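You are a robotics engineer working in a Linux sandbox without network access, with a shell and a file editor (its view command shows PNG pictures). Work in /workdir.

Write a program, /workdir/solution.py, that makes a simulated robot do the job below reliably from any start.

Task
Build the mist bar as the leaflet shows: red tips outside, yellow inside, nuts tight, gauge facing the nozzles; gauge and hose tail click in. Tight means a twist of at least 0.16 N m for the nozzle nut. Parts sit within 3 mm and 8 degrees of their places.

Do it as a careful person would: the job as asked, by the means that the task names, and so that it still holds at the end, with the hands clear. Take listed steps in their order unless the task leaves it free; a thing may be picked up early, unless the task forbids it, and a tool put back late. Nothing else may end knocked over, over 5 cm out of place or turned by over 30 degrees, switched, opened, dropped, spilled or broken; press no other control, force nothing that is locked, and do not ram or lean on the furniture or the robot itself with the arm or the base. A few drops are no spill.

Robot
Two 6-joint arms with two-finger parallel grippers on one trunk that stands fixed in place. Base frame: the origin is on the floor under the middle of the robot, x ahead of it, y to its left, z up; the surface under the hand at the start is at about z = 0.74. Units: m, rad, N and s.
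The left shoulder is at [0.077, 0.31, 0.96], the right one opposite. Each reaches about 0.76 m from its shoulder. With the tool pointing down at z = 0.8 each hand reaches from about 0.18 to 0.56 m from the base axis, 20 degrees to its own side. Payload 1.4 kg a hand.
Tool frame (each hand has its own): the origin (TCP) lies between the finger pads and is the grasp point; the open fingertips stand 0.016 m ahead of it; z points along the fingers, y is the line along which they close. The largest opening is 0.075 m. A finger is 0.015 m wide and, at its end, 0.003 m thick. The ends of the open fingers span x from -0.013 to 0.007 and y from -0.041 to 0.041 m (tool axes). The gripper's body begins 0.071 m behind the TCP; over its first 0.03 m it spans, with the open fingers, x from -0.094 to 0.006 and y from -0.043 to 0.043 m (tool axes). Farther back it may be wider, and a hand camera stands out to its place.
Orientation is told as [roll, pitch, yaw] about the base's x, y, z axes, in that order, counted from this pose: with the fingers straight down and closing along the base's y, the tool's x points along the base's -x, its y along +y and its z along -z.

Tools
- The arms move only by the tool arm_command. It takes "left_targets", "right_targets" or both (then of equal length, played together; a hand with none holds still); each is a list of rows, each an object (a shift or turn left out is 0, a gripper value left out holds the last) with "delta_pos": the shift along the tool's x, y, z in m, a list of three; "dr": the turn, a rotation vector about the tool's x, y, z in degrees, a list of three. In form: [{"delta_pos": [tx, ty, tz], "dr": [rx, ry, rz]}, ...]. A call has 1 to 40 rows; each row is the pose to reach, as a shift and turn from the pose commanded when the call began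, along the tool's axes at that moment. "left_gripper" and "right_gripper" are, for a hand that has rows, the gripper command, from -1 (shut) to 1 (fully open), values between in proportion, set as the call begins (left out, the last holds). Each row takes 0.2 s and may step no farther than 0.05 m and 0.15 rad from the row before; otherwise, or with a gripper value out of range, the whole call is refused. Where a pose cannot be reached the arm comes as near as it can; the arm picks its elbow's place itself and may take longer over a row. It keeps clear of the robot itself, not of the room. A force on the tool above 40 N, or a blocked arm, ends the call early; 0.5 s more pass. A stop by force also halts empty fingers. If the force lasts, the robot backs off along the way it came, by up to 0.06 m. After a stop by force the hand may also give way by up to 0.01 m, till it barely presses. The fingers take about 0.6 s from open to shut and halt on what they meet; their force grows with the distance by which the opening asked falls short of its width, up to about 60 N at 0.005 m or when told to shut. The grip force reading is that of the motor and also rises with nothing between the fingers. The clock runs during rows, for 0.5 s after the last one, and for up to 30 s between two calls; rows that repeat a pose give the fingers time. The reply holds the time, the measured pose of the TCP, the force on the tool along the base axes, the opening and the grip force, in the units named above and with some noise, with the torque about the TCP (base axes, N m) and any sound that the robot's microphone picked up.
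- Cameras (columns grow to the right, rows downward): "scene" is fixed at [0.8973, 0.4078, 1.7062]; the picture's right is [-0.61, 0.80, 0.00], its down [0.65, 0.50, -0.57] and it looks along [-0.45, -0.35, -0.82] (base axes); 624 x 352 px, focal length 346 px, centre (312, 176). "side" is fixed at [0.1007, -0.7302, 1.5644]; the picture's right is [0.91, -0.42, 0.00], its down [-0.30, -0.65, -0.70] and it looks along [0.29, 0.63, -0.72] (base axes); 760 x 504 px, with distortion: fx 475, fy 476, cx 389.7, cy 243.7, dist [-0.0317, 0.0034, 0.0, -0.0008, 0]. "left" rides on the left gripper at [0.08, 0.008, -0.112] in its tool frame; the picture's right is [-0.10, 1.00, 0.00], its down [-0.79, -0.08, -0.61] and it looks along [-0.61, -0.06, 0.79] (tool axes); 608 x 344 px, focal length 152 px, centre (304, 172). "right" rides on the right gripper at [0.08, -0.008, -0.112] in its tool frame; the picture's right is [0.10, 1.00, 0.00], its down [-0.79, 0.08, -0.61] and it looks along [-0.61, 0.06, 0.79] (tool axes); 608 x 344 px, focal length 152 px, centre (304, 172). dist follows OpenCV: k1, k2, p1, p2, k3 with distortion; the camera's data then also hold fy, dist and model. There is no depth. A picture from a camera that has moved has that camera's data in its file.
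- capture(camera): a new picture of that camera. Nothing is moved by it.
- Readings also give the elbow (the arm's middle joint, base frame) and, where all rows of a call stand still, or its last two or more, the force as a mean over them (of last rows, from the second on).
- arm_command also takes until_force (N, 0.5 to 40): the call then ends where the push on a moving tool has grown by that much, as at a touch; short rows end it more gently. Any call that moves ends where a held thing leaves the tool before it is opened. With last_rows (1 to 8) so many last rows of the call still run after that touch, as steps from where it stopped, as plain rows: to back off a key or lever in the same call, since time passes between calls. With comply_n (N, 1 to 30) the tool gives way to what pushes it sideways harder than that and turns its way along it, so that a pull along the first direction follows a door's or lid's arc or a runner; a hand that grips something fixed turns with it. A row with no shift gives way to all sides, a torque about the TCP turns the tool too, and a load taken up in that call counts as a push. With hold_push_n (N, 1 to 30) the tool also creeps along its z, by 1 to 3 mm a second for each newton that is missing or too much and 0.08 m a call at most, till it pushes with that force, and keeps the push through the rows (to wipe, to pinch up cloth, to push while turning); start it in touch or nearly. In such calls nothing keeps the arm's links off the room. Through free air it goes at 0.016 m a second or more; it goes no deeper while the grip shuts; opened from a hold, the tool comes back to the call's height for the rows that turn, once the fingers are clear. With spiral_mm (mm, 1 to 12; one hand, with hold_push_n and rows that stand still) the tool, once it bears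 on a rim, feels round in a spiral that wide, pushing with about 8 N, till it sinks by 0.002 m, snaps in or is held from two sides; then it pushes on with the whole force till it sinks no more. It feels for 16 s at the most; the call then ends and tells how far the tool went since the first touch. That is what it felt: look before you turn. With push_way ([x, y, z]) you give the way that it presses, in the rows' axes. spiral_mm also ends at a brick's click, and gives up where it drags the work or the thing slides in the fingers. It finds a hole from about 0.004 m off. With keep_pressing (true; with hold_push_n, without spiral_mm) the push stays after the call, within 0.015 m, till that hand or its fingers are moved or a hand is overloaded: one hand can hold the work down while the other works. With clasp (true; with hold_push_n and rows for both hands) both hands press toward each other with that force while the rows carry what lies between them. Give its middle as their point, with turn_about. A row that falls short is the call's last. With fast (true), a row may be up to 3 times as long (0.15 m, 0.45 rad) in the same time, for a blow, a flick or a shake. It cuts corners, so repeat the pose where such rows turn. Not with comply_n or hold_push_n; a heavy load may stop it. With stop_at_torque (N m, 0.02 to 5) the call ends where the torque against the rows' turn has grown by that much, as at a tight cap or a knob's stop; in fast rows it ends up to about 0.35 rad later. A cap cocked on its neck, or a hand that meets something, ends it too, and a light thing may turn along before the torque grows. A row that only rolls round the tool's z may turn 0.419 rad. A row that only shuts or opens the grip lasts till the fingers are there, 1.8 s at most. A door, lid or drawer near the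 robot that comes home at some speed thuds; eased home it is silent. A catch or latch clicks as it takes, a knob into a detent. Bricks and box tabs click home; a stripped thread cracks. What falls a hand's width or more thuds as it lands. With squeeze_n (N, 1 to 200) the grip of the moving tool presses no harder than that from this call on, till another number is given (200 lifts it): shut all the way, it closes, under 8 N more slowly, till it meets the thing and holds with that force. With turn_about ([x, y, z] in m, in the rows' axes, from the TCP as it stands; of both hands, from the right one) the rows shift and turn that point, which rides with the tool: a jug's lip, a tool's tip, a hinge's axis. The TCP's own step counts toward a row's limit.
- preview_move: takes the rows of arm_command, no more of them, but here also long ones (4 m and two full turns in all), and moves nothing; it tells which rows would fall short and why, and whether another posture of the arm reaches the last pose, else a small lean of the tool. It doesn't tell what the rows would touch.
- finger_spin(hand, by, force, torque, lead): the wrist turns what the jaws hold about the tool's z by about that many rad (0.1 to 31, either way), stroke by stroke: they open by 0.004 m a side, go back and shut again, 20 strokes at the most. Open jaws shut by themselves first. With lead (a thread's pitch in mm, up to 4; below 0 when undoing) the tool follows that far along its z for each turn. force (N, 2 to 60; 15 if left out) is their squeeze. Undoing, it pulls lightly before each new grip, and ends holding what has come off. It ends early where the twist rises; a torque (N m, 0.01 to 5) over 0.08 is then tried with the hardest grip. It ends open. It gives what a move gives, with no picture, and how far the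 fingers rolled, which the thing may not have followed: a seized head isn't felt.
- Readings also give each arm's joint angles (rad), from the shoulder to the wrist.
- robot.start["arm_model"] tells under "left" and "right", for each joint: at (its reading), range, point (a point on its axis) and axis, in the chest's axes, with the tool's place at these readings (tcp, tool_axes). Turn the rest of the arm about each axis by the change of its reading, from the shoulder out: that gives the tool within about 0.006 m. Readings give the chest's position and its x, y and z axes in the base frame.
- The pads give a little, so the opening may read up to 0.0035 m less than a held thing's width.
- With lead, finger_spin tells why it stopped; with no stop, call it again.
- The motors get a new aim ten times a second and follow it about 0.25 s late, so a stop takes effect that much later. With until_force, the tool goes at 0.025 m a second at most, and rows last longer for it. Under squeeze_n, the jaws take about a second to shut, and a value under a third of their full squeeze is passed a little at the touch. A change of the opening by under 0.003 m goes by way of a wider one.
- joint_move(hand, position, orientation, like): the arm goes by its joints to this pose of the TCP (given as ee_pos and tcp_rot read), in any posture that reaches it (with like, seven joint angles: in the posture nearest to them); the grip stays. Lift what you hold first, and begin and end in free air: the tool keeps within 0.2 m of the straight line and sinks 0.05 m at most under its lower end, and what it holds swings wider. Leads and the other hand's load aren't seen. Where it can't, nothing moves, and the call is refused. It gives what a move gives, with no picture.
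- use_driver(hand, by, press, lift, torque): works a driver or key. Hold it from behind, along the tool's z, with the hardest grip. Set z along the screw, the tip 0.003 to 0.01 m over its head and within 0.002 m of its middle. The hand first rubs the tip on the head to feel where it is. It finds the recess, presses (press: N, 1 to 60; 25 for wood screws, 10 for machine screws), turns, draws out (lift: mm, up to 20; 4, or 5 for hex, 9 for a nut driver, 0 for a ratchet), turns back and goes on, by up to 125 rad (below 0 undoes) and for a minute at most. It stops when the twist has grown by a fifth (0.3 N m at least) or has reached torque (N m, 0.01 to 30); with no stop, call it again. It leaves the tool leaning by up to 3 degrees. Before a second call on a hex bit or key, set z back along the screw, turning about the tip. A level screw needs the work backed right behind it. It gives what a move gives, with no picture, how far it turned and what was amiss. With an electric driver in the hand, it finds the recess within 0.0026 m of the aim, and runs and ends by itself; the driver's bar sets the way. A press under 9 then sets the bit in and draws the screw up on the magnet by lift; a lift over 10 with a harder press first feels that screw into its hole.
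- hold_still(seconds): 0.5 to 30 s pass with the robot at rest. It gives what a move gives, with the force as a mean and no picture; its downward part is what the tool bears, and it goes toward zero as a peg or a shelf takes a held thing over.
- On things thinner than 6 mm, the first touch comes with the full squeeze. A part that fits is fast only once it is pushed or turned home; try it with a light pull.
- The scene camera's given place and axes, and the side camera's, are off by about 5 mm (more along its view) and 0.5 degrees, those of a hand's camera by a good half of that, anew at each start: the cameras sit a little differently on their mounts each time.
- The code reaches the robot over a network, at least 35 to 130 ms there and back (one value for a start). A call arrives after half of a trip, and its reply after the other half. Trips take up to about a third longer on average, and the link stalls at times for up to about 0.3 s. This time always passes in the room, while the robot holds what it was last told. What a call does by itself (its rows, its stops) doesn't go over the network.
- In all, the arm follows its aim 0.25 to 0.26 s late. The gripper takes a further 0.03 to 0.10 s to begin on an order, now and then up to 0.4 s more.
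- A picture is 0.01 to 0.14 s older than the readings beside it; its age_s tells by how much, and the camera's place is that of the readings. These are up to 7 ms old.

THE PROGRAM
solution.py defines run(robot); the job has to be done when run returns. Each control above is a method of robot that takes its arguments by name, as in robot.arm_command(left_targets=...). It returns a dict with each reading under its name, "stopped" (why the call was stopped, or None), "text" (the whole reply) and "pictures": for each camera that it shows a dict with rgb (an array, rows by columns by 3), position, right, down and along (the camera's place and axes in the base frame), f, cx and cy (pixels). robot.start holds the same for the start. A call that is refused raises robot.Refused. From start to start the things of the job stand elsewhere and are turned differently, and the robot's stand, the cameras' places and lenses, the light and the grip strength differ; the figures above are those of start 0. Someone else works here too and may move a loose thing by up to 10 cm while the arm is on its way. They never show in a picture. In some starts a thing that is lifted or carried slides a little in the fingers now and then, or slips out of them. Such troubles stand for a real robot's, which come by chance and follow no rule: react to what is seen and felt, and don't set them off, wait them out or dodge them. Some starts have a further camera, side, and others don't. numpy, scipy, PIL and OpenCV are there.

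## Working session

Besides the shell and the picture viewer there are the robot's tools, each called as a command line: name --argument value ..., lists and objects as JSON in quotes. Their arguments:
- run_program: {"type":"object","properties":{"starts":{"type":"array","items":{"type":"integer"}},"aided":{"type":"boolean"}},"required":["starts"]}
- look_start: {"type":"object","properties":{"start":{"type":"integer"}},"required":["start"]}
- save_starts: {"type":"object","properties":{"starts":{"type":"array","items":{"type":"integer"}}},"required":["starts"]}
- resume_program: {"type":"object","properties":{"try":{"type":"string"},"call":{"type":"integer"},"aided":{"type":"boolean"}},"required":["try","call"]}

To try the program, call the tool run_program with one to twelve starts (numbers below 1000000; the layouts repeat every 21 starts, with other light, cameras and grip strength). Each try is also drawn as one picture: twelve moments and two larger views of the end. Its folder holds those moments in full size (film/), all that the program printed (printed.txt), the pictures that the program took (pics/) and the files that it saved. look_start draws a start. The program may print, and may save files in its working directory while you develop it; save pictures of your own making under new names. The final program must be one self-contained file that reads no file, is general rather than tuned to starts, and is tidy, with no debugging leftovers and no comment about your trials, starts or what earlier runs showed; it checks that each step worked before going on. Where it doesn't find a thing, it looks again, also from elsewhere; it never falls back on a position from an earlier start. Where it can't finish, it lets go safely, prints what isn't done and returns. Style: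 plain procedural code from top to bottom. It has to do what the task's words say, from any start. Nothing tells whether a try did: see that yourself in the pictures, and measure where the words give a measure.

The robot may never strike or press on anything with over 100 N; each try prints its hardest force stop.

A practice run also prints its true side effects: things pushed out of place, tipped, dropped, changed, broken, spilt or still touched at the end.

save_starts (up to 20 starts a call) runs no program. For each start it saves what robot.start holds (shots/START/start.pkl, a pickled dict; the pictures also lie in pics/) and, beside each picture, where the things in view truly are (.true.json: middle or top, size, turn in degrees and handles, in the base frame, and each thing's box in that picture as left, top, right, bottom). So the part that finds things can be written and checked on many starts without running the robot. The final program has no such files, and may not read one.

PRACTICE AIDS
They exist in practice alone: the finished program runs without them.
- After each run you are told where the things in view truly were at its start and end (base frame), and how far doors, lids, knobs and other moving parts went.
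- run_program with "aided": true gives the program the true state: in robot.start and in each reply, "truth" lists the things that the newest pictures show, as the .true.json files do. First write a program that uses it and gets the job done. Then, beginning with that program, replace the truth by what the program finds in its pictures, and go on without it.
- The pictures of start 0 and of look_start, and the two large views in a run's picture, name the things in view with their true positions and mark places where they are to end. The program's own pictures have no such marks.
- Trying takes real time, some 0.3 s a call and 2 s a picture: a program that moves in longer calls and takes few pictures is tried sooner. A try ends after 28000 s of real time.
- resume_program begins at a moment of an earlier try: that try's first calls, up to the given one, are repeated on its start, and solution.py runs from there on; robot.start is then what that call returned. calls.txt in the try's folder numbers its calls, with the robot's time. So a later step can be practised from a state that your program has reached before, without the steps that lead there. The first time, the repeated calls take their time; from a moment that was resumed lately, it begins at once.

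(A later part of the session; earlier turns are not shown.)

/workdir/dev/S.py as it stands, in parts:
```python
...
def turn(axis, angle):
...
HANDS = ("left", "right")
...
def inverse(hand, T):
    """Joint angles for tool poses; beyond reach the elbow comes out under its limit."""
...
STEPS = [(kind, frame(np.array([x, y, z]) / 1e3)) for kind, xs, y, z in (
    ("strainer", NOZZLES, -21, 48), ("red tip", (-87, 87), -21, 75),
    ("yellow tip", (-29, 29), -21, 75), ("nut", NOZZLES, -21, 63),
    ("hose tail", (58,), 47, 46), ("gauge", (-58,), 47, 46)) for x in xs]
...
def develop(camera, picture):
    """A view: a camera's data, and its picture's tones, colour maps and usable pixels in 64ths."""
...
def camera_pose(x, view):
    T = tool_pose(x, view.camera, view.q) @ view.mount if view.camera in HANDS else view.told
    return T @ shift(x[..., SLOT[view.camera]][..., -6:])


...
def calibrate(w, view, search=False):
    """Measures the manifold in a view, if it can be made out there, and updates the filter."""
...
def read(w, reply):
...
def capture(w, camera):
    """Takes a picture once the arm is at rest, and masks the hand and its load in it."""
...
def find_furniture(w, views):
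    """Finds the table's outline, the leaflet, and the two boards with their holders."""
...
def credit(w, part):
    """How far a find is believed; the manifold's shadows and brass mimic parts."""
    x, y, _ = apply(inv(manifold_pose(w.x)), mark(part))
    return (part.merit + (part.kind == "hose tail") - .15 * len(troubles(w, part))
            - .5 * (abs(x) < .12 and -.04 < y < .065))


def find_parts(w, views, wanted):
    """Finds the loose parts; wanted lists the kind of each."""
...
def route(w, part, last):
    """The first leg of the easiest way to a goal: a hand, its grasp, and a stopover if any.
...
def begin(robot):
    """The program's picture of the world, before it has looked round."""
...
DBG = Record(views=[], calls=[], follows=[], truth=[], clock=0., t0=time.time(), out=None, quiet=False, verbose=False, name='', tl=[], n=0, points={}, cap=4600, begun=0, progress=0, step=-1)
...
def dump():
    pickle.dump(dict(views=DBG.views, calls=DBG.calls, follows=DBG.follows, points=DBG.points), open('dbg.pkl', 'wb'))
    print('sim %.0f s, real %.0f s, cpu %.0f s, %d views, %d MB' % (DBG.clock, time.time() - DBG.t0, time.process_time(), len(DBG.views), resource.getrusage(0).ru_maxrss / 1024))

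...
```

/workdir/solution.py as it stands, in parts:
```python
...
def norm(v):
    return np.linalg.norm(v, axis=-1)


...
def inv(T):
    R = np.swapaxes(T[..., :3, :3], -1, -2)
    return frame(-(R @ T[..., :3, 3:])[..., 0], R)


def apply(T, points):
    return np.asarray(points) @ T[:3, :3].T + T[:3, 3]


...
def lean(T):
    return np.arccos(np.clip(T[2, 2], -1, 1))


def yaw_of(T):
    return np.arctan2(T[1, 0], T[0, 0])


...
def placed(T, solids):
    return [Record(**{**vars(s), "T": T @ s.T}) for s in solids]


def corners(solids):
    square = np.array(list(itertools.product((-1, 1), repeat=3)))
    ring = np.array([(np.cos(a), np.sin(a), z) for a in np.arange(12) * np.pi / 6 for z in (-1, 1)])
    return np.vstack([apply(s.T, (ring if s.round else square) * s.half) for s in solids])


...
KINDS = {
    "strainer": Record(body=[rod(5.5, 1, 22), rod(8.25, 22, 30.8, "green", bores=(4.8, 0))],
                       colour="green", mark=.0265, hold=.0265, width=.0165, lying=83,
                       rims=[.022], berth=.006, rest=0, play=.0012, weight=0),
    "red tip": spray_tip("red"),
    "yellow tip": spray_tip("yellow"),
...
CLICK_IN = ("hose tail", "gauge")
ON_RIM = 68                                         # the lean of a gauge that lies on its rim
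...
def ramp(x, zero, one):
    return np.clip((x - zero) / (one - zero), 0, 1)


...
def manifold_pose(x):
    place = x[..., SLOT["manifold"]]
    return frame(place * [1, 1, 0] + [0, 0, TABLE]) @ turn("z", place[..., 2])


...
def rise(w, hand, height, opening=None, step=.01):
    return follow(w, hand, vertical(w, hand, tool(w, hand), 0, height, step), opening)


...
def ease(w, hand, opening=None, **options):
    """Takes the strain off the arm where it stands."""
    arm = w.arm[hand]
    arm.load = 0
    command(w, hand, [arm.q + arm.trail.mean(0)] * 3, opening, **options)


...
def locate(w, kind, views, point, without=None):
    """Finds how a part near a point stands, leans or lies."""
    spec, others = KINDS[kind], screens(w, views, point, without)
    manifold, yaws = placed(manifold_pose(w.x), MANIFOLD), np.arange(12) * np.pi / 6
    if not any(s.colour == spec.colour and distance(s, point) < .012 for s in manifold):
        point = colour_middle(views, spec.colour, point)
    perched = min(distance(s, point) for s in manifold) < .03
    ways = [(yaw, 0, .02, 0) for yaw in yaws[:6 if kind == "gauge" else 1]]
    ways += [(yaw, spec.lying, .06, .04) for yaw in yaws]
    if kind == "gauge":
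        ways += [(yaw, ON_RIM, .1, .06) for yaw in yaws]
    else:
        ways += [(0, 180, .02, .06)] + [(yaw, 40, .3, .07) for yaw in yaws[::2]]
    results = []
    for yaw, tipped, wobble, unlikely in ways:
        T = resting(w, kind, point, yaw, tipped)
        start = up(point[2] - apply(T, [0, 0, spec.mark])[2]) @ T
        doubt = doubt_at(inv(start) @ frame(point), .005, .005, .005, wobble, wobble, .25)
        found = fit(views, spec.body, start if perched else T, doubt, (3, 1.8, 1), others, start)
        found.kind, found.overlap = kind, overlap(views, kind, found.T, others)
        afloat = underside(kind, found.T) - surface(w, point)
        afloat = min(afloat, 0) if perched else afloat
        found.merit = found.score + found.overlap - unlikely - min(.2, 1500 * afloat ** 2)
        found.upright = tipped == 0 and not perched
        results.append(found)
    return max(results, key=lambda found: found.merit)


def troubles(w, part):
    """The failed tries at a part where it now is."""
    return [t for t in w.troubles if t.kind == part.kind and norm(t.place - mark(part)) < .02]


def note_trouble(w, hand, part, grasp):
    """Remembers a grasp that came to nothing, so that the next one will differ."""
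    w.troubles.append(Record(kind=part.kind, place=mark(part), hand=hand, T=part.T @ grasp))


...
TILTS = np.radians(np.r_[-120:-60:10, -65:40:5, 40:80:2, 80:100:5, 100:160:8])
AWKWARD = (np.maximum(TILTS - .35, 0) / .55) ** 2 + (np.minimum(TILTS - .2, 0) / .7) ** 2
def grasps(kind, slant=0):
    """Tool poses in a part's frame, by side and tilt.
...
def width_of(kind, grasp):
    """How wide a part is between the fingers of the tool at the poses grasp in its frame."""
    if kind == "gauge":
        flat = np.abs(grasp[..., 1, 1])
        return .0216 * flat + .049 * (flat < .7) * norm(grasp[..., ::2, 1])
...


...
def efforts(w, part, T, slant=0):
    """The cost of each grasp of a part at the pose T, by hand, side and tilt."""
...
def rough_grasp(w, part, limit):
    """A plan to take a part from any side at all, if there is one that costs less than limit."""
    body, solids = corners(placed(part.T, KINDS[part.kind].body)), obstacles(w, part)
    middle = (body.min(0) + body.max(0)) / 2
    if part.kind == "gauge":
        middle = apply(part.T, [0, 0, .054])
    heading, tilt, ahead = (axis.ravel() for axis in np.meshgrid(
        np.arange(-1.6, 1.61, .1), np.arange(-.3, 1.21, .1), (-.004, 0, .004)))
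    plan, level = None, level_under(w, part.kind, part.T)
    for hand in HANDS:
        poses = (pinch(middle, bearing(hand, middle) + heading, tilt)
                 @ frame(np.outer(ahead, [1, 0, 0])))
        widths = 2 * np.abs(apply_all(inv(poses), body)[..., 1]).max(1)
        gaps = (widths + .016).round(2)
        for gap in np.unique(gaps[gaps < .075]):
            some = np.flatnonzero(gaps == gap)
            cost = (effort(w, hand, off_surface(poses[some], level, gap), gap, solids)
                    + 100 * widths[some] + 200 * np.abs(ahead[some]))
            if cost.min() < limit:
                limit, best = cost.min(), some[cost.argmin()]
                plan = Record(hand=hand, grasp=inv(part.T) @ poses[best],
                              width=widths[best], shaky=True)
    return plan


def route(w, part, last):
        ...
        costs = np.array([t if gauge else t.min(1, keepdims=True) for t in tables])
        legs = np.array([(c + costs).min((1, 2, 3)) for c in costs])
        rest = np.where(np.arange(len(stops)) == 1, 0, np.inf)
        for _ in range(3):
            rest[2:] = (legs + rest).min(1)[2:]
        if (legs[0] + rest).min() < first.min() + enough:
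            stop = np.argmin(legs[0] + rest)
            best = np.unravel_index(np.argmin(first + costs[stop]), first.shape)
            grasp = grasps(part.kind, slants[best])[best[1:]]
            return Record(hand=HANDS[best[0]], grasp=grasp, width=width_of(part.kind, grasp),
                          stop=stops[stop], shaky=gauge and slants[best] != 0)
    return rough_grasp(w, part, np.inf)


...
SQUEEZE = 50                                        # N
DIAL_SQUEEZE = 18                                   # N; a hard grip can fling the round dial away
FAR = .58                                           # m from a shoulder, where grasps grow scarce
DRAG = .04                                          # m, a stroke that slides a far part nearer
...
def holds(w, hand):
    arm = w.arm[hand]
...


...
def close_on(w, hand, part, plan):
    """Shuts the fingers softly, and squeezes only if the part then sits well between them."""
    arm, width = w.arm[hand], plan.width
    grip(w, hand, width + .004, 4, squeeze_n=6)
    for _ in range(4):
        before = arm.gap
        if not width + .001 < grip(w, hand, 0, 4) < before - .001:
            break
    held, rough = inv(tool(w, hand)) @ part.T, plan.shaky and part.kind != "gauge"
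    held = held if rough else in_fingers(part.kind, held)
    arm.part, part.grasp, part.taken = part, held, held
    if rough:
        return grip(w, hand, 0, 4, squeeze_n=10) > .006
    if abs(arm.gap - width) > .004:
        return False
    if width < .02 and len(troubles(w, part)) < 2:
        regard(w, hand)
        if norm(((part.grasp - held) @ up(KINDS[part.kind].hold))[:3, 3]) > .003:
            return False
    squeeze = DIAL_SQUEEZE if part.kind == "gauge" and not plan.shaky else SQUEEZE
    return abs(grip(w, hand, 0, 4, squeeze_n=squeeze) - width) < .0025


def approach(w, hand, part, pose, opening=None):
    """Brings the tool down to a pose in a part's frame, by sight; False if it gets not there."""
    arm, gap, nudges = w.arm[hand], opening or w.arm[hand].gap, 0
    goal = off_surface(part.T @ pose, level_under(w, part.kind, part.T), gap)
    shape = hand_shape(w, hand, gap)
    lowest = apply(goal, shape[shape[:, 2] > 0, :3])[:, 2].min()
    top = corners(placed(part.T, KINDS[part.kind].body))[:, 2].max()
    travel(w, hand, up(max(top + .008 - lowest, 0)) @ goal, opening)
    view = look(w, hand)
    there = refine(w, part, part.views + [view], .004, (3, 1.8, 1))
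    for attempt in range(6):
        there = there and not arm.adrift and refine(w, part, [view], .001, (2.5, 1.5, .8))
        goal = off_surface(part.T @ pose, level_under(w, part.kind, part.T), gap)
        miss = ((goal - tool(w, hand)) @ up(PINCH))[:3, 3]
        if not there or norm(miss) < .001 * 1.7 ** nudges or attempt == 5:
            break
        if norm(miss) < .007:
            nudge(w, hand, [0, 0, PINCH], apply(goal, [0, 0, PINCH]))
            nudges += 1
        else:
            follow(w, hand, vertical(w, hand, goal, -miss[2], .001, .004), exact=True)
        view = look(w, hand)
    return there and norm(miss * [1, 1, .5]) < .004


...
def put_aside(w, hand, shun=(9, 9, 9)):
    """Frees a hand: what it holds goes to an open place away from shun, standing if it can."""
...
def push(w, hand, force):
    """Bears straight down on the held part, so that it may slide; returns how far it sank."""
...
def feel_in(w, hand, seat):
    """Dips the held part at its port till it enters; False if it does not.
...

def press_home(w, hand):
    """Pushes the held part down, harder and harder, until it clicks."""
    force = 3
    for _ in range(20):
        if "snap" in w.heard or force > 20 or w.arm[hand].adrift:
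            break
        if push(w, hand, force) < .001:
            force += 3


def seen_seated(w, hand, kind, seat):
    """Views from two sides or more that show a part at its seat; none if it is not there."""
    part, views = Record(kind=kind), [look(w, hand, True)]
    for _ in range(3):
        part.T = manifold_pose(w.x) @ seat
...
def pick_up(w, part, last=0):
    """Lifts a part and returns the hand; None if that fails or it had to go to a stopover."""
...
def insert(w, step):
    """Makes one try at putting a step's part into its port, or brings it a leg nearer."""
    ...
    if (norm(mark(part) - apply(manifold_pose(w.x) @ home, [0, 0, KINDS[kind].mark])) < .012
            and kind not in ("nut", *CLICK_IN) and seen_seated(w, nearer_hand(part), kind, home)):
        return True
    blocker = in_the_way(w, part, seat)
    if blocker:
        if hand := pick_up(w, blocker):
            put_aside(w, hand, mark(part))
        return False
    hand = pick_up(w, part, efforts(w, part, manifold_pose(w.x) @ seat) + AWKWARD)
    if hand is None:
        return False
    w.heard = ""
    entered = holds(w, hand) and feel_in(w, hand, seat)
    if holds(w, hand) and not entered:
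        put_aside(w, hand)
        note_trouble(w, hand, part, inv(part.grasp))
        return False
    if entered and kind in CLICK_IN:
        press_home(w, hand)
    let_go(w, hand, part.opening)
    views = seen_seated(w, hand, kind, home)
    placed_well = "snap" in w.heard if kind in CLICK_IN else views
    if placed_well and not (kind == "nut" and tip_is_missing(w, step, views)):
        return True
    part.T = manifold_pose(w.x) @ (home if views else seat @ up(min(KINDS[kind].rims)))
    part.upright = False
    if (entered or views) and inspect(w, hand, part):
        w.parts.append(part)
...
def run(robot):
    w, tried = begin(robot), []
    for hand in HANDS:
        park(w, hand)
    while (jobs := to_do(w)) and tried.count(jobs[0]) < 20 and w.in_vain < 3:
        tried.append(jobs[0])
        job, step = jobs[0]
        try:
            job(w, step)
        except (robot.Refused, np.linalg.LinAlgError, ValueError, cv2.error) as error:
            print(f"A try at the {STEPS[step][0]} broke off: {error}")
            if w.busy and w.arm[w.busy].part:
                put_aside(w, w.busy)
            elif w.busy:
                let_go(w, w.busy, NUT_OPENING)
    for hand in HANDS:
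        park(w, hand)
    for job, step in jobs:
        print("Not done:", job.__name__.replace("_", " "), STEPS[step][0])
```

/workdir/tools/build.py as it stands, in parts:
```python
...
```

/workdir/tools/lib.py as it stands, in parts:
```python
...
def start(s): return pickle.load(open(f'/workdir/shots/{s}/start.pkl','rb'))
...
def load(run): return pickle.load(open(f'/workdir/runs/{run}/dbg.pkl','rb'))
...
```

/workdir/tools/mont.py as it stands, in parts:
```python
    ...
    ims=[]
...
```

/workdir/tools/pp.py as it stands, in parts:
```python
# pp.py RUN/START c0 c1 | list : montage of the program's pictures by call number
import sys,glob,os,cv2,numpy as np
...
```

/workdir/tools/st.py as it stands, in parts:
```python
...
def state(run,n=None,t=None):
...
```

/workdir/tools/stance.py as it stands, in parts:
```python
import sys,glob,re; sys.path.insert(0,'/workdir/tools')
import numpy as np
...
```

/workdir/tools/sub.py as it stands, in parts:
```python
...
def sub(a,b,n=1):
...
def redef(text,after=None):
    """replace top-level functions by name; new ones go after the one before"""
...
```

```bash
cd /workdir && cat > /tmp/ds2.py <<'EOF'
import pickle,numpy as np
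rows=pickle.load(open('/tmp/rows.pkl','rb'))
for r in rows:
    if r[3]>52 or r[5][2]>12.8: print(r[0],'L%d'%(int(r[0].split('start')[1].split('_')[0])%21),r[1],r[2],'tilt %.0f lean %.0f'%r[3:5],r[5].round(1),r[6],r[7],r[8],r[9],round(r[10],2))
EOF
python /tmp/ds2.py; for r in 037_start176 033_start134; do grep -n "route red tip" runs/$r/out.txt | cut -c1-120; done
```

```text
030_start43 L1 570 red tip tilt 52 lean 3 [-0.6  0.  10.9] 0.0112 [0.0112, 0.0105, 0.0105] 0.011 [] -0.02
030_start56 L14 547 red tip tilt 58 lean 2 [ 1.7  0.  11.7] 0.0113 [0.0113, 0.0105, 0.0105] 0.011 [] -0.04
030_start57 L15 474 strainer tilt 61 lean 5 [ 1.7  0.  12.7] 0.0161 [0.0161, 0.0157, 0.0157] 0.0165 [] 0.06
030_start60 L18 676 strainer tilt 36 lean 85 [ 0.5  0.6 13.5] 0.0165 [0.0165, 0.0157, 0.0157] 0.0165 [] -0.04
030_start60 L18 820 red tip tilt 28 lean 97 [-0.9 -0.1 12.9] 0.0113 [0.0113, 0.0104, 0.0104] 0.011 [] 0.01
030_start79 L16 353 strainer tilt 52 lean 2 [ 1.7  0.1 10.6] 0.0163 [0.0163, 0.0156, 0.0156] 0.0165 [] 0.0
030_start92 L8 582 strainer tilt 57 lean 2 [-0.3  0.4 10.5] 0.0162 [0.0162, 0.0155, 0.0155] 0.0165 [] 0.03
030_start92 L8 830 red tip tilt 56 lean 4 [ 0.1  0.2 12.9] 0.0109 [0.0109, 0.0106, 0.0106] 0.011 [] -0.06
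030_start92 L8 970 yellow tip tilt 56 lean 2 [3.5 0.1 9.8] 0.0107 [0.0107, 0.0104, 0.0104] 0.011 [] 0.03
031_start113 L8 630 strainer tilt 57 lean 2 [-0.4  0.3 11. ] 0.0161 [0.0161, 0.0154, 0.0154] 0.0165 [] 0.03
031_start113 L8 1024 red tip tilt 59 lean 16 [ 1.4  0.2 11.5] 0.0113 [0.0113, 0.0106, 0.0106] 0.011 [] -0.27
031_start51 L9 462 strainer tilt 37 lean 89 [-1.6  0.2 14.1] 0.0162 [0.0162, 0.0156, 0.0156] 0.0165 [] 0.19
031_start75 L12 677 strainer tilt 56 lean 2 [-3.5  0.  10.8] 0.0168 [0.0168, 0.016, 0.016] 0.0165 [] 0.01
031_start75 L12 789 red tip tilt 54 lean 2 [ 1.   0.  10.5] 0.0109 [0.0109, 0.0104, 0.0104] 0.011 [] 0.0
031_start79 L16 362 strainer tilt 52 lean 2 [ 1.5  0.2 10.9] 0.0163 [0.0163, 0.0156, 0.0156] 0.0165 [] 0.01
032_start64 L1 519 strainer tilt 52 lean 82 [ 1.2  0.1 10.7] 0.0163 [0.0163, 0.0156, 0.0156] 0.0165 [] -0.06
032_start64 L1 741 red tip tilt 54 lean 3 [-2.5  0.1  9.7] 0.011 [0.011, 0.0106, 0.0106] 0.011 [] -0.02
032_start66 L3 467 strainer tilt 30 lean 3 [ 4.   0.  13.3] 0.0159 [0.0159, 0.0154, 0.0154] 0.0165 [] -0.05
032_start69 L6 719 yellow tip tilt 52 lean 2 [ 0.2  0.2 10.7] 0.0113 [0.0113, 0.0105, 0.0105] 0.011 [] 0.01
032_start78 L15 498 strainer tilt 61 lean 4 [ 3.   0.  12.8] 0.0162 [0.0162, 0.0155, 0.0155] 0.0165 [] 0.05
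032_start80 L17 421 strainer tilt 53 lean 3 [-2.  -0.3 10.5] 0.0164 [0.0164, 0.0157, 0.0157] 0.0165 [] 0.01
032_start81 L18 592 red tip tilt 35 lean 101 [ 0.2 -0.2 14.2] 0.0112 [0.0112, 0.0106, 0.0106] 0.011 [] -0.0
032_start81 L18 722 red tip tilt 31 lean 101 [ 0.8 -0.3 14.8] 0.0106 [0.0106, 0.0104, 0.0104] 0.011 [] -0.03
033_start100 L16 1117 yellow tip tilt 43 lean 101 [ 3.6 -0.2 13.3] 0.0113 [0.0113, 0.0104, 0.0104] 0.011 [] 0.02
033_start100 L16 1197 yellow tip tilt 33 lean 99 [ 1.3 -0.6 14.9] 0.0111 [0.0111, 0.027, 0.027] 0.011 [] -0.07
033_start100 L16 1247 yellow tip tilt 36 lean 99 [ 0.8 -0.2 13.7] 0.0112 [0.0112, 0.0105, 0.0105] 0.011 [] -0.06
033_start134 L8 620 strainer tilt 56 lean 2 [ 0.6  0.4 11.3] 0.0163 [0.0163, 0.0155, 0.0155] 0.0165 [] 0.03
033_start134 L8 951 strainer tilt 37 lean 87 [-0.6 -0.1 13.6] 0.0163 [0.0163, 0.0155, 0.0155] 0.0165 [] -0.35
033_start134 L8 1370 red tip tilt 54 lean 8 [-4.8  0.2 12. ] 0.0115 [0.0115, 0.0104, 0.0104] 0.011 [] -0.15
033_start72 L9 443 strainer tilt 38 lean 86 [-0.5 -0.2 13.4] 0.0163 [0.0163, 0.0157, 0.0157] 0.0165 [] 0.21
033_start77 L14 345 strainer tilt 53 lean 3 [ 0.5 -0.1 11.4] 0.0163 [0.0163, 0.0157, 0.0157] 0.0165 [] -0.05
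033_start77 L14 764 red tip tilt 58 lean 2 [-0.6  0.  10.5] 0.0109 [0.0109, 0.0106, 0.0106] 0.011 [] -0.04
033_start96 L12 464 strainer tilt 56 lean 2 [-1.   0.2 10.5] 0.0168 [0.0168, 0.016, 0.016] 0.0165 [] 0.0
033_start96 L12 608 red tip tilt 54 lean 2 [-1.   0.  11.1] 0.0109 [0.0109, 0.0105, 0.0105] 0.011 [] 0.0
035_start117 L12 554 strainer tilt 48 lean 82 [-0.   0.1 12.8] 0.0166 [0.0166, 0.0159, 0.0159] 0.0165 [] 0.17
035_start117 L12 678 strainer tilt 56 lean 2 [ 0.2 -0.1 10.7] 0.0166 [0.0166, 0.0159, 0.0159] 0.0165 [] -0.01
035_start117 L12 823 red tip tilt 54 lean 2 [-1.   0.  10.6] 0.0115 [0.0115, 0.0104, 0.0104] 0.011 [] 0.01
035_start121 L16 367 strainer tilt 53 lean 2 [-0.1  0.3  9.6] 0.0163 [0.0163, 0.0155, 0.0155] 0.0165 [] 0.0
035_start155 L8 530 strainer tilt 53 lean 3 [-1.3  0.  10.4] 0.0168 [0.0168, 0.0159, 0.0159] 0.0165 [] 0.04
035_start155 L8 591 strainer tilt 58 lean 2 [ 0.1  0.4 10.9] 0.0159 [0.0159, 0.0156, 0.0156] 0.0165 [] 0.04
035_start155 L8 848 red tip tilt 56 lean 14 [-3.5  0.1 10.5] 0.0108 [0.0108, 0.0105, 0.0105] 0.011 [] -0.25
035_start98 L14 633 red tip tilt 58 lean 3 [ 0.7 -0.2 10.7] 0.0107 [0.0107, 0.0105, 0.0105] 0.011 [] -0.05
037_start176 L8 767 strainer tilt 55 lean 2 [ 1.9  0.  11.1] 0.0165 [0.0165, 0.0155, 0.0155] 0.0165 [] 0.03
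037_start176 L8 1040 red tip tilt 56 lean 7 [-0.5  0.1 11.6] 0.0113 [0.0113, 0.0105, 0.0105] 0.011 [] 0.13
037_start176 L8 1190 yellow tip tilt 57 lean 2 [ 0.5  0.1 11.2] 0.0113 [0.0113, 0.0105, 0.0105] 0.011 [] 0.03
037_start180 L12 456 strainer tilt 56 lean 2 [-0.7  0.2 10.4] 0.0165 [0.0165, 0.0158, 0.0158] 0.0165 [] -0.0
037_start180 L12 606 red tip tilt 54 lean 2 [ 0.1  0.3 10.6] 0.0112 [0.0112, 0.0106, 0.0106] 0.011 [] -0.0
037_start182 L14 345 strainer tilt 54 lean 3 [-2.4  0.  11. ] 0.0164 [0.0164, 0.0158, 0.0158] 0.0165 [] -0.04
037_start184 L16 365 strainer tilt 52 lean 2 [-2.4  0.3 10. ] 0.0163 [0.0163, 0.0156, 0.0156] 0.0165 [] 0.01
040_start169 L1 587 red tip tilt 54 lean 3 [1.2 0.2 9.7] 0.0108 [0.0108, 0.0105, 0.0105] 0.011 [] -0.02
040_start174 L6 732 yellow tip tilt 52 lean 2 [ 1.4  0.  11.6] 0.0108 [0.0108, 0.0105, 0.0105] 0.011 [] 0.0
040_start183 L15 501 strainer tilt 59 lean 4 [ 1.6  0.  12.6] 0.016 [0.016, 0.0155, 0.0155] 0.0165 [] 0.05
040_start185 L17 437 strainer tilt 53 lean 3 [ 1.2 -0.4 10.9] 0.0161 [0.0161, 0.0156, 0.0156] 0.0165 [] 0.01
040_start185 L17 575 red tip tilt 58 lean 3 [ 0.6  0.1 11.4] 0.0108 [0.0108, 0.0104, 0.0104] 0.011 [] 0.06
040_start186 L18 646 red tip tilt 34 lean 101 [-2.   0.1 13.5] 0.0109 [0.0109, 0.0105, 0.0105] 0.011 [] -0.02
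041_start174 L6 718 yellow tip tilt 53 lean 2 [-1.5 -0.2 10.4] 0.0108 [0.0108, 0.0105, 0.0105] 0.011 [] 0.01
041_start197 L8 566 strainer tilt 57 lean 2 [-1.4  0.4 10.7] 0.0163 [0.0163, 0.0158, 0.0158] 0.0165 [] 0.03
041_start201 L12 458 strainer tilt 56 lean 2 [-1.4  0.  10.4] 0.0168 [0.0168, 0.016, 0.016] 0.0165 [] -0.0
041_start201 L12 618 red tip tilt 54 lean 2 [-1.   0.2 10.5] 0.0109 [0.0109, 0.0105, 0.0105] 0.011 [] -0.0
041_start205 L16 370 strainer tilt 52 lean 2 [-1.1  0.1 10.5] 0.016 [0.016, 0.0156, 0.0156] 0.0165 [] 0.0
041_start207 L18 594 red tip tilt 33 lean 103 [-1.8  0.  13.2] 0.0113 [0.0113, 0.0106, 0.0106] 0.011 [] -0.02
411: 924    route red tip left tilt 54 cost 2.5 3.7 slant 0.0 side 34 
415: 947    route red tip left tilt 48 cost 0.5 1.4 slant 0.0 side 1 
448: 992    route red tip left tilt 58 cost 11.8 13.4 slant 0.35 side 0 
452:1004    route red tip left tilt 54 cost 7.7 9.0 slant 0.12 side 35 
612:1259    route red tip left tilt 50 cost 2.3 3.3 slant 0.0 side 35 
616:1282    route red tip left tilt 52 cost 1.0 2.1 slant 0.0 side 35 
651:1338    route red tip left tilt 58 cost 11.8 13.4 slant 0.35 side 0 
655:1350    route red tip left tilt 56 cost 9.0 10.4 slant -0.22 side 0 
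```

```bash
cd /workdir && cat > /tmp/ts.py <<'EOF'
import glob,re,collections
snap=collections.Counter()
for f in sorted(glob.glob('/workdir/runs/0[34]*_start*/out.txt')):
    L=open(f).read().splitlines();name=f.split('/')[3]
    c=collections.Counter(re.search(r'STEP (\d+ .* \w+) call',l)[1] for l in L if ' STEP ' in l)
    sv=sum(' furniture ' in l for l in L);mv=sum('MOVING' in l for l in L)
    ok=sum("'snap'" in l for l in L)
    if c and (max(c.values())>3 or sv>3 or mv>3): print(name,c.most_common(1),'surveys',sv,'moving',mv,'snaps',ok)
    step=None;done=set()
    for l in L:
        m=re.search(r'STEP (\d+)',l)
        if m: step=m[1]
        m=re.search(r'push (\S+) .*snap',l)
        if m and step not in done: done.add(step);snap[step,float(m[1])]+=1
print(sorted(snap.items()))
EOF
python /tmp/ts.py; for r in 036_start91 041_start175; do echo $r; t=$(grep "STEP 13" runs/$r/out.txt | head -1 | awk '{print $1}'); W=150 tools/g $r $t $((t+170)) "foot [0-9]|push (3 |6|9|1)|NOT|seated|!" | head -24; done
```

```text
036_start91
2025 seated? 0.61 0.88 [0.7 0.6 1.2 13.5 -16.7 0.] TRUE [0.2 0.4 -0.] tilt 0 yaw 53.0
2095 foot 0 [-2.1 0.6 14.8] in 0.00 TRUE [0.2 -3.2 13.5] tilt 0 yaw -128.0
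2106 foot 1 [-3. 1.8 14.9] in 0.00 TRUE [-0. -4.6 14.5] tilt 1 yaw -127.0
2113 foot 2 [-1.9 1.1 14.9] in 0.00 TRUE [0.1 -3.3 14.5] tilt 1 yaw -127.0
2126 foot 3 [-5.7 4. 15.1] in 0.00 TRUE [-0.4 -7.5 14.5] tilt 2 yaw -127.0
2137 foot 4 [0.2 -0.9 7.1] in 1.00 TRUE [0.5 -0.5 6.5] tilt 1 yaw -127.0
2149 seated? 0.56 0.86 [1.1 1.3 1.1 2.3 -9. 6.1] TRUE [-0.2 0.3 1.5] tilt 0 yaw -127.0
2149 NOT SEATED
041_start175
1972 seated? 0.68 0.92 [1.1 0.4 0.9 8.1 -27.2 0.] TRUE [0.3 0.2 -0.] tilt 0 yaw 70.0
2048 foot 0 [-1. 0. 13.2] in 0.00 TRUE [1.4 -0.9 12.5] tilt 2 yaw -128.0
2060 foot 1 [-4.7 -0.3 2.] in 0.93 TRUE [2. -1.7 1.5] tilt 4 yaw -128.0
2061 push 3 [0.4 -0.2 -0.4] 
2063 push 6 [-0.8 0. -1.3] 
2064 push 6 [-0.1 0.1 -0.2] 
2066 ! left stopped in row 4 (left hand): the arm was blocked; the commanded pose is now the measured one {} [1.5, -0.9, 0.6]
2066 push 9 [1.1 -0.3 2.4] 
2079 seated? 0.60 0.88 [0.9 1.1 1.3 -2.6 -8.4 17.7] TRUE [0. -0.7 1.5] tilt 0 yaw -127.0
2079 NOT SEATED
2136 foot 0 [-3. 2.6 2.8] in 0.99 TRUE [0.5 -2.8 3.5] tilt 5 yaw -128.0
2138 push 3 [0.3 -0.2 -0.2] 
2139 push 6 [-0.4 0.1 -1.8] 
2141 push 6 [0.4 -0.3 -1.3] 
2142 push 6 [-0.1 0.1 -0.3] Traceback (most recent call last):
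  File "/tmp/ts.py", line 5, in <module>
    c=collections.Counter(re.search(r'STEP (\d+ .* \w+) call',l)[1] for l in L if ' STEP ' in l)
    self.update(iterable, **kwds)
    ~~~~~~~~~~~^^^^^^^^^^^^^^^^^^
    _count_elements(self, iterable)
    ~~~~~~~~~~~~~~~^^^^^^^^^^^^^^^^
  File "/tmp/ts.py", line 5, in <genexpr>
    c=collections.Counter(re.search(r'STEP (\d+ .* \w+) call',l)[1] for l in L if ' STEP ' in l)
                          ~~~~~~~~~~~~~~~~~~~~~~~~~~~~~~~~~~~~~~^^^
TypeError: 'NoneType' object is not subscriptable
```

```bash
cd /workdir && sed -i "s/re.search(r'STEP (\\\\d+ .\* \\\\w+) call',l)/re.search(r'STEP (\\\\d+ [a-z _]*)',l)/" /tmp/ts.py && python /tmp/ts.py
```

```text
030_start44 [('13 gauge call ', 14)] surveys 6 moving 0 snaps 1
030_start46 [('0 strainer call ', 2)] surveys 2 moving 29 snaps 2
030_start53 [('10 nut call ', 3)] surveys 4 moving 15 snaps 2
030_start56 [('5 red tip call ', 8)] surveys 5 moving 2 snaps 0
030_start92 [('13 gauge call ', 5)] surveys 2 moving 1 snaps 2
031_start113 [('13 gauge put_in call ', 14)] surveys 4 moving 0 snaps 1
031_start44 [('11 nut tighten call ', 4)] surveys 6 moving 5 snaps 0
031_start46 [('0 strainer put_in call ', 2)] surveys 2 moving 54 snaps 2
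031_start47 [('0 strainer put_in call ', 3)] surveys 3 moving 5 snaps 2
031_start75 [('0 strainer put_in call ', 2)] surveys 2 moving 38 snaps 2
032_start66 [('7 yellow tip put_in call ', 3)] surveys 2 moving 5 snaps 2
032_start78 [('0 strainer put_in call ', 2)] surveys 3 moving 11 snaps 2
032_start81 [('4 red tip put_in call ', 3)] surveys 2 moving 6 snaps 2
033_start100 [('6 yellow tip put_in call ', 6)] surveys 4 moving 0 snaps 2
033_start65 [('13 gauge put_in call ', 12)] surveys 6 moving 0 snaps 1
033_start68 [('0 strainer put_in call ', 2)] surveys 2 moving 8 snaps 2
033_start72 [('0 strainer put_in call ', 2)] surveys 2 moving 6 snaps 2
033_start96 [('6 yellow tip put_in call ', 5)] surveys 7 moving 0 snaps 0
035_start155 [('7 yellow tip put_in call ', 9)] surveys 4 moving 0 snaps 0
035_start86 [('0 strainer put_in call ', 5)] surveys 3 moving 0 snaps 2
035_start88 [('0 strainer put_in call ', 2)] surveys 3 moving 55 snaps 2
036_start91 [('12 hose tail put_in call ', 4)] surveys 0 moving 0 snaps 2
037_start175 [('13 gauge put_in call ', 19)] surveys 8 moving 0 snaps 1
037_start179 [('13 gauge put_in call ', 4)] surveys 4 moving 5 snaps 2
038_start175 [('13 gauge put_in call ', 17)] surveys 0 moving 0 snaps 0
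039_start175 [('13 gauge put_in call ', 4)] surveys 0 moving 0 snaps 1
040_start171 [('0 strainer put_in call ', 2)] surveys 2 moving 25 snaps 2
040_start174 [('13 gauge put_in call ', 20)] surveys 3 moving 5 snaps 1
040_start178 [('0 strainer put_in call ', 3)] surveys 3 moving 9 snaps 2
040_start181 [('5 red tip put_in call ', 5)] surveys 9 moving 0 snaps 0
040_start186 [('4 red tip put_in call ', 5)] surveys 8 moving 4 snaps 0
041_start174 [('0 strainer put_in call ', 2)] surveys 2 moving 4 snaps 2
041_start197 [('3 strainer put_in call ', 20)] surveys 2 moving 0 snaps 0
041_start209 [('6 yellow tip put_in call ', 3)] surveys 3 moving 5 snaps 2
[(('12', 3.0), 48), (('12', 3.5), 11), (('12', 6.0), 15), (('13', 3.0), 33), (('13', 3.5), 16), (('13', 6.0), 19), (('13', 9.0), 1)]
```

```bash
cd /workdir && cat tools/st.py; grep -n "def develop" -A32 src/c_see.py; for r in 040_start169 041_start175 041_start172 041_start201 033_start134; do grep "STEP 13" runs/$r/out.txt | head -1; done; COLS=2 W=608 python tools/pp.py 042/211 1179 1182 1186 1190
```

```text
# st.py RUN N : parts at a checkpoint against the truth
from lib import *
def state(run,n=None,t=None):
    D=load(run);w=world(int(run.split('start')[1]))
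    n=max(k for k in D['points'] if k<=n)
    vars(w).update(pickle.loads(D['points'][n]));return w,D
if __name__=='__main__':
    w,D=state(sys.argv[1],int(sys.argv[2]))
    print(w.x[48:])
    for p in w.parts: print(p.kind,mark(p).round(3),round(np.degrees(lean(p.T))),round(p.merit,2))
28:def develop(camera, picture):
29-    """A view: a camera's data, and its picture's tones, colour maps and usable pixels in 64ths."""
30-    K = np.array([[picture["f"], 0, picture["cx"] - .5],
31-                  [0, picture.get("fy", picture["f"]), picture["cy"] - .5], [0, 0, 1]])
32-    rgb = np.ascontiguousarray(picture["rgb"])
33-    if picture.get("dist") is not None:
34-        rgb = cv2.undistort(rgb, K, np.array(picture["dist"], float))
35-    smooth = cv2.GaussianBlur(rgb.astype(np.float32), (0, 0), .6)
36-    U, _, V = np.linalg.svd(np.array([picture[k] for k in ("right", "down", "along")]).T)
37-    return Record(camera=camera, K=K, told=frame(picture["position"], U @ V),
38-                  rgb=rgb,  #D
39-                  tones=np.int16(smooth @ OPPONENT.T * 64),
40-                  free=np.full(rgb.shape[:2], 64, np.uint8),
41-                  maps={colour: np.uint8(m * 64) for colour, m in colour_maps(smooth).items()})
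42-
43-
44-def pixels(view, points):
45-    """Pixel positions of points that are given in the camera's frame."""
46-    return points @ view.K[:2].T / np.maximum(points[..., 2:], 1e-3)
47-
48-
49-def rays(view, uv):
50-    return np.concatenate([uv, np.ones_like(uv[..., :1])], -1) @ (
51-        view.pose[:3, :3] @ np.linalg.inv(view.K)).T
52-
53-
54-def sample(image, uv, method=cv2.INTER_LINEAR):
55-    if not uv.size:
56-        return np.zeros(uv.shape[:-1] + image.shape[2:])
57-    flat = uv.reshape(len(uv), -1, 2).astype(np.float32)
58-    values = cv2.remap(image, flat, None, method, borderMode=cv2.BORDER_REPLICATE)
59-    return values.reshape(uv.shape[:-1] + image.shape[2:]) / np.float32(64)
60-
1824 STEP 13 gauge put_in call 885
1972 STEP 13 gauge put_in call 906
2108 STEP 13 gauge put_in call 974
2466 STEP 13 gauge put_in call 1212
2746 STEP 13 gauge put_in call 1453
```

View /workdir/v/a.png

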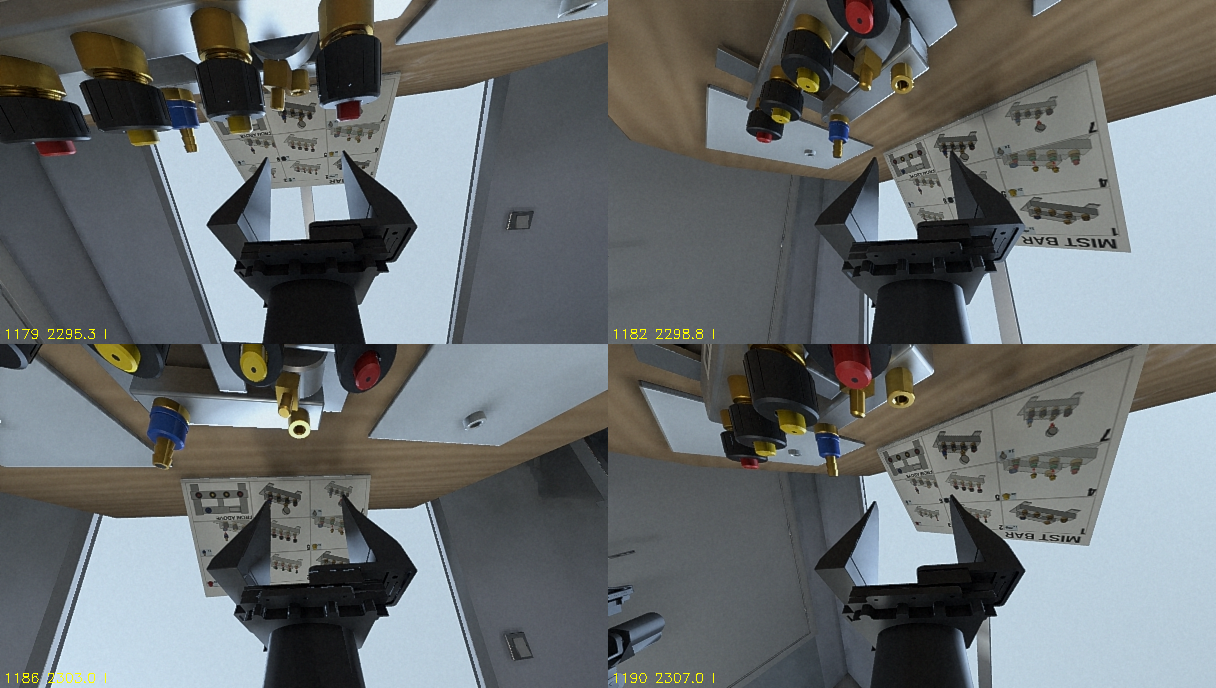

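```bash
cd /workdir && cp -r src /tmp/src_042 && cp solution.py /tmp/solution_042.py && grep -n "def ramp" -A3 src/*.py && cat > /tmp/e.py <<'EOF'
import sys; sys.path.insert(0,'/workdir/tools')
from sub import *
sub('''DIAL_SQUEEZE = 18                                   # N; a hard grip can fling the round dial away
''','''LIGHT_SQUEEZE = 18                                  # N, where a hard grip might fling a part away
''',1)
sub('''    squeeze = DIAL_SQUEEZE if part.kind == "gauge" and not plan.shaky else SQUEEZE
''','''    squeeze = LIGHT_SQUEEZE if plan.light else SQUEEZE
''',1)
sub('''                              width=widths[best], shaky=True)''','''                              width=widths[best], shaky=True, light=False)''',1)
sub('''            grasp = grasps(part.kind, slants[best])[best[1:]]
''','''            grasp, slanted = grasps(part.kind, slants[best])[best[1:]], slants[best] != 0
''',1)
sub('''                          stop=stops[stop], shaky=gauge and slants[best] != 0)''','''                          stop=stops[stop], shaky=gauge and slanted, light=gauge != slanted)''',1)
sub('''        if not there or norm(miss) < .001 * 1.7 ** nudges or attempt == 5:
            break
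''','''        short = miss[:2] @ goal[:2, 2]
        if not there or norm(miss) < .001 * 1.7 ** nudges and short < .0015 or attempt == 5:
            break
''',1)
sub('''    return there and norm(miss * [1, 1, .5]) < .004
''','''    return there and norm(miss * [1, 1, .5]) < .004 and short < .0025
''',1)
redef('''def press_home(w, hand):
    """Pushes the held part down, harder and harder, until it clicks; else draws it up again."""
    arm, force = w.arm[hand], 3
    for _ in range(20):
        if "snap" in w.heard or force > (15 if troubles(w, arm.part) else 9) or arm.adrift:
            break
        if push(w, hand, force) < .001:
            force += 3
    if "snap" not in w.heard:
        ease(w, hand)
    if "snap" not in w.heard:
        rise(w, hand, .03, step=.003)
    return "snap" in w.heard
''', None)
sub('''    entered = holds(w, hand) and feel_in(w, hand, seat)
    if holds(w, hand) and not entered:
        put_aside(w, hand)
        note_trouble(w, hand, part, inv(part.grasp))
        return False
    if entered and kind in CLICK_IN:
        press_home(w, hand)
''','''    entered = holds(w, hand) and feel_in(w, hand, seat)
    if not (entered and (kind not in CLICK_IN or press_home(w, hand))) and holds(w, hand):
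        put_aside(w, hand)
        note_trouble(w, hand, part, inv(part.grasp))
        return False
''',1)
sub('''    hand = pick_up(w, part, efforts(w, part, manifold_pose(w.x) @ seat) + AWKWARD)
''','''    blind = (width_of(kind, grasps(kind)) > .04) * ramp(TILTS, .94, 1.08)   # the lean doesn't show
    hand = pick_up(w, part, efforts(w, part, manifold_pose(w.x) @ seat) + AWKWARD + 12 * blind)
''',1)
sub('''        ways += [(yaw, ON_RIM, .1, .06) for yaw in yaws]
''','''        ways += [(yaw, ON_RIM, .1, .06) for yaw in yaws]
        ways += [(yaw_of(manifold_pose(w.x)), 180, .3, .04)] * int(perched)
''',1)
sub('''    middle = (body.min(0) + body.max(0)) / 2
    if part.kind == "gauge":
        middle = apply(part.T, [0, 0, .054])
''','''    middle = (body.min(0) + body.max(0)) / 2
    if part.kind == "gauge" and lean(part.T) > 2.2:
        body = corners(placed(part.T, KINDS["gauge"].body[:2]))
        middle = apply(part.T, [0, 0, .018])
    elif part.kind == "gauge":
        middle = apply(part.T, [0, 0, .054])
''',1)
sub('tried.count(jobs[0]) < 20','tried.count(jobs[0]) < 14',1)
EOF
cat tools/sub.py | head -40; python /tmp/e.py; python tools/build.py
```

```text
src/c_see.py:6:def ramp(x, zero, one):
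src/c_see.py-7-    return np.clip((x - zero) / (one - zero), 0, 1)
src/c_see.py-8-
src/c_see.py-9-
import glob,re
def sub(a,b,n=1):
    F=[f for f in glob.glob('/workdir/src/*.py') if a in open(f).read()]
    if not(len(F)==1 and open(F[0]).read().count(a)==n): print('SUB FAILED',F,a[:100]);return
    s=open(F[0]).read();open(F[0],'w').write(s.replace(a,b))
def _pat(name): return re.compile(r'^def %s\(.*?(?=\n\n\n\S|\n*\Z)'%name,re.S|re.M)
def redef(text,after=None):
    """replace top-level functions by name; new ones go after the one before"""
    for body in re.split(r'\n(?=def )','\n'+text.strip('\n'))[1:]:
        name=re.match(r'def (\w+)',body)[1];body=body.rstrip('\n')
        for n in (name,after):
            F=[f for f in sorted(glob.glob('/workdir/src/*.py')) if _pat(n).search(open(f).read())]
            if F:
                s=open(F[0]).read();open(F[0],'w').write(_pat(n).sub(lambda m:body if n==name else m[0]+'\n\n\n'+body,s,1));break
        else: print('REDEF FAILED',name)
        after=name
def drop(name):
    for f in glob.glob('/workdir/src/*.py'):
        s=open(f).read();m=_pat(name).search(s)
        if m: open(f,'w').write(s[:m.start()]+s[m.end():].lstrip('\n'))
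```

```bash
cd /workdir && cat > /tmp/e.py <<'EOF'
import sys; sys.path.insert(0,'/workdir/tools')
from sub import *
sub('''    if "snap" not in w.heard:
        ease(w, hand)
    if "snap" not in w.heard:
        rise(w, hand, .03, step=.003)
    return "snap" in w.heard
''','''    ease(w, hand)
    if "snap" in w.heard:
        return True
    rise(w, hand, .03, step=.003)
    return False
''',1)
EOF
python /tmp/e.py; python tools/build.py; cat > /tmp/t1.py <<'EOF'
import sys; sys.path.insert(0,'/workdir/tools')
from st import *
run,n=sys.argv[1],int(sys.argv[2])
w,D=state(run,n);part=[p for p in w.parts if p.kind=='gauge'][0];kind,seat=STEPS[13]
t=[t for v in D['views'][:40] for t in v['truth'] if 'gauge' in t['name']][0]
if np.cos(yaw_of(part.T)-np.radians(t['yaw']))<0: part.T=part.T@turn('z',np.pi)
blind = (width_of(kind, grasps(kind)) > .04) * ramp(TILTS, .94, 1.08)
for k in range(3):
    print(run,end=' ');plan=route(w,part,efforts(w, part, manifold_pose(w.x) @ seat) + AWKWARD + 12 * blind)
    if plan.stop is None: break
    part.T=plan.stop
EOF
for a in "040_start169 885" "041_start175 906" "041_start172 974" "041_start201 1212"; do python /tmp/t1.py $a > "/tmp/o_$a" 2>&1 & done; wait; cat /tmp/o_04*; rm /tmp/o_04*
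```

```text
040_start169    0    route gauge left tilt 48 cost 1.2 2.0 slant 0.0 side 1 
041_start172    0    route gauge right tilt 56 cost 1.3 8.0 slant 0.0 side 1 
041_start175    0    route gauge left tilt 58 cost 0.9 9.2 slant 0.0 side 2 VIA [0.424 0.05  0.74 ] 0
041_start175    0    route gauge right tilt 35 cost 0.4 1.0 slant 0.0 side 2 
041_start201    0    route gauge left tilt 64 cost 2.5 4.6 slant 0.0 side 0 
```

```bash
cd /workdir && cat > tools/rp.py <<'EOF'
# replays the pictures of a final-build run
from lib import *
def pics(run): return {int(os.path.basename(f).split('_')[0]):f for f in glob.glob('/workdir/runs/%s/pics/*.png'%run) if not os.path.basename(f).startswith('000')}
def pic(f): return dict(json.load(open(f[:-3]+'json')),rgb=cv2.imread(f)[...,::-1].copy())
def fresh(run):
    s=dict(start(int(run.split('start')[1])%21));w=begin(Record(start=s))
    return w
def replay(w,f,gap=.01):
    cam=os.path.basename(f)[:-4].split('_')[1];p=pic(f)
    if cam in HANDS:
        a=w.arm[cam];a.told=develop(cam,p).told@inv(a.mount);a.q=a.reading=a.aim=inverse(cam,a.told);a.gap=gap
    w.robot=Record(capture=lambda camera:{'pictures':{cam:p}})
    return (lambda:(lambda:capture(w,cam))())()
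EOF
cat > /tmp/t2.py <<'EOF'
import sys; sys.path.insert(0,'/workdir/tools')
from rp import *
run='042_start211';P=pics(run);N=sorted(P);w=fresh(run);DBG.quiet=True
w.fitted={i:STEPS[i] for i in range(13)}
A=[n for n in N if 1195<=n<=1231];print([os.path.basename(P[n]) for n in A][-4:])
V=[replay(w,P[n]) for n in A]
V2=[replay(w,P[n],.075) for n in (1182,1184,1186,1188,1190,1192)]
for v in V: calibrate(Record(x=w.x, P=w.P.copy(), fitted=w.fitted), v, True)
for v in sorted(V,key=lambda v:-v.clarity)+V2: calibrate(w,v,True)
print(w.x[48:],[v.manifold is not None for v in V+V2])
for v in V+V2: v.pose=camera_pose(w.x,v)
find_furniture(w,V);find_parts(w,V,['gauge'])
def show(p): print(apply(p.T,[0,0,.0395]).round(4),p.T[:3,2].round(2),'merit %.2f %.2f %.2f'%(p.merit,p.score,p.overlap),round(credit(w,p),2))
for p in DBG.found: show(p)
print('chosen');[show(p) for p in w.parts]
w.robot=None;pickle.dump((w,V,V2),open('/tmp/w211.pkl','wb'))
EOF
time python /tmp/t2.py
```

```text
['1225_right.png', '1227_right.png', '1229_scene.png', '1230_side.png']
[ 0.5309  0.0572 -1.6041] [False, True, True, False, True, True, False, False, False, False, True, False, True, True, False, False, True, True, True, False, True, False, True, False]
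[0.5474 0.1063 0.7794] [ 0.02  0.15 -0.99] merit 1.15 0.62 0.57 0.65
[0.5192 0.0887 0.7601] [-0.16  0.99  0.03] merit 1.25 0.56 0.72 0.75
[0.5466 0.1066 0.7792] [-0.    0.14 -0.99] merit 1.12 0.59 0.57 0.62
[0.5813 0.0456 0.7577] [-0.46  0.89  0.07] merit 0.38 0.42 0.00 -0.12
[0.5733 0.0498 0.7708] [-0.09  0.99 -0.05] merit 0.53 0.57 0.00 0.03
[0.5713 0.1668 0.7849] [ 0.02 -0.01  1.  ] merit 0.59 0.29 0.30 0.09
[ 0.5835 -0.0185  0.7587] [-0.52  0.73  0.44] merit 0.33 0.40 0.00 0.33
chosen
[0.5474 0.1063 0.7794] [ 0.02  0.15 -0.99] merit 1.15 0.62 0.57 0.65
real	0m18.956s
user	0m18.375s
sys	0m0.518s
```

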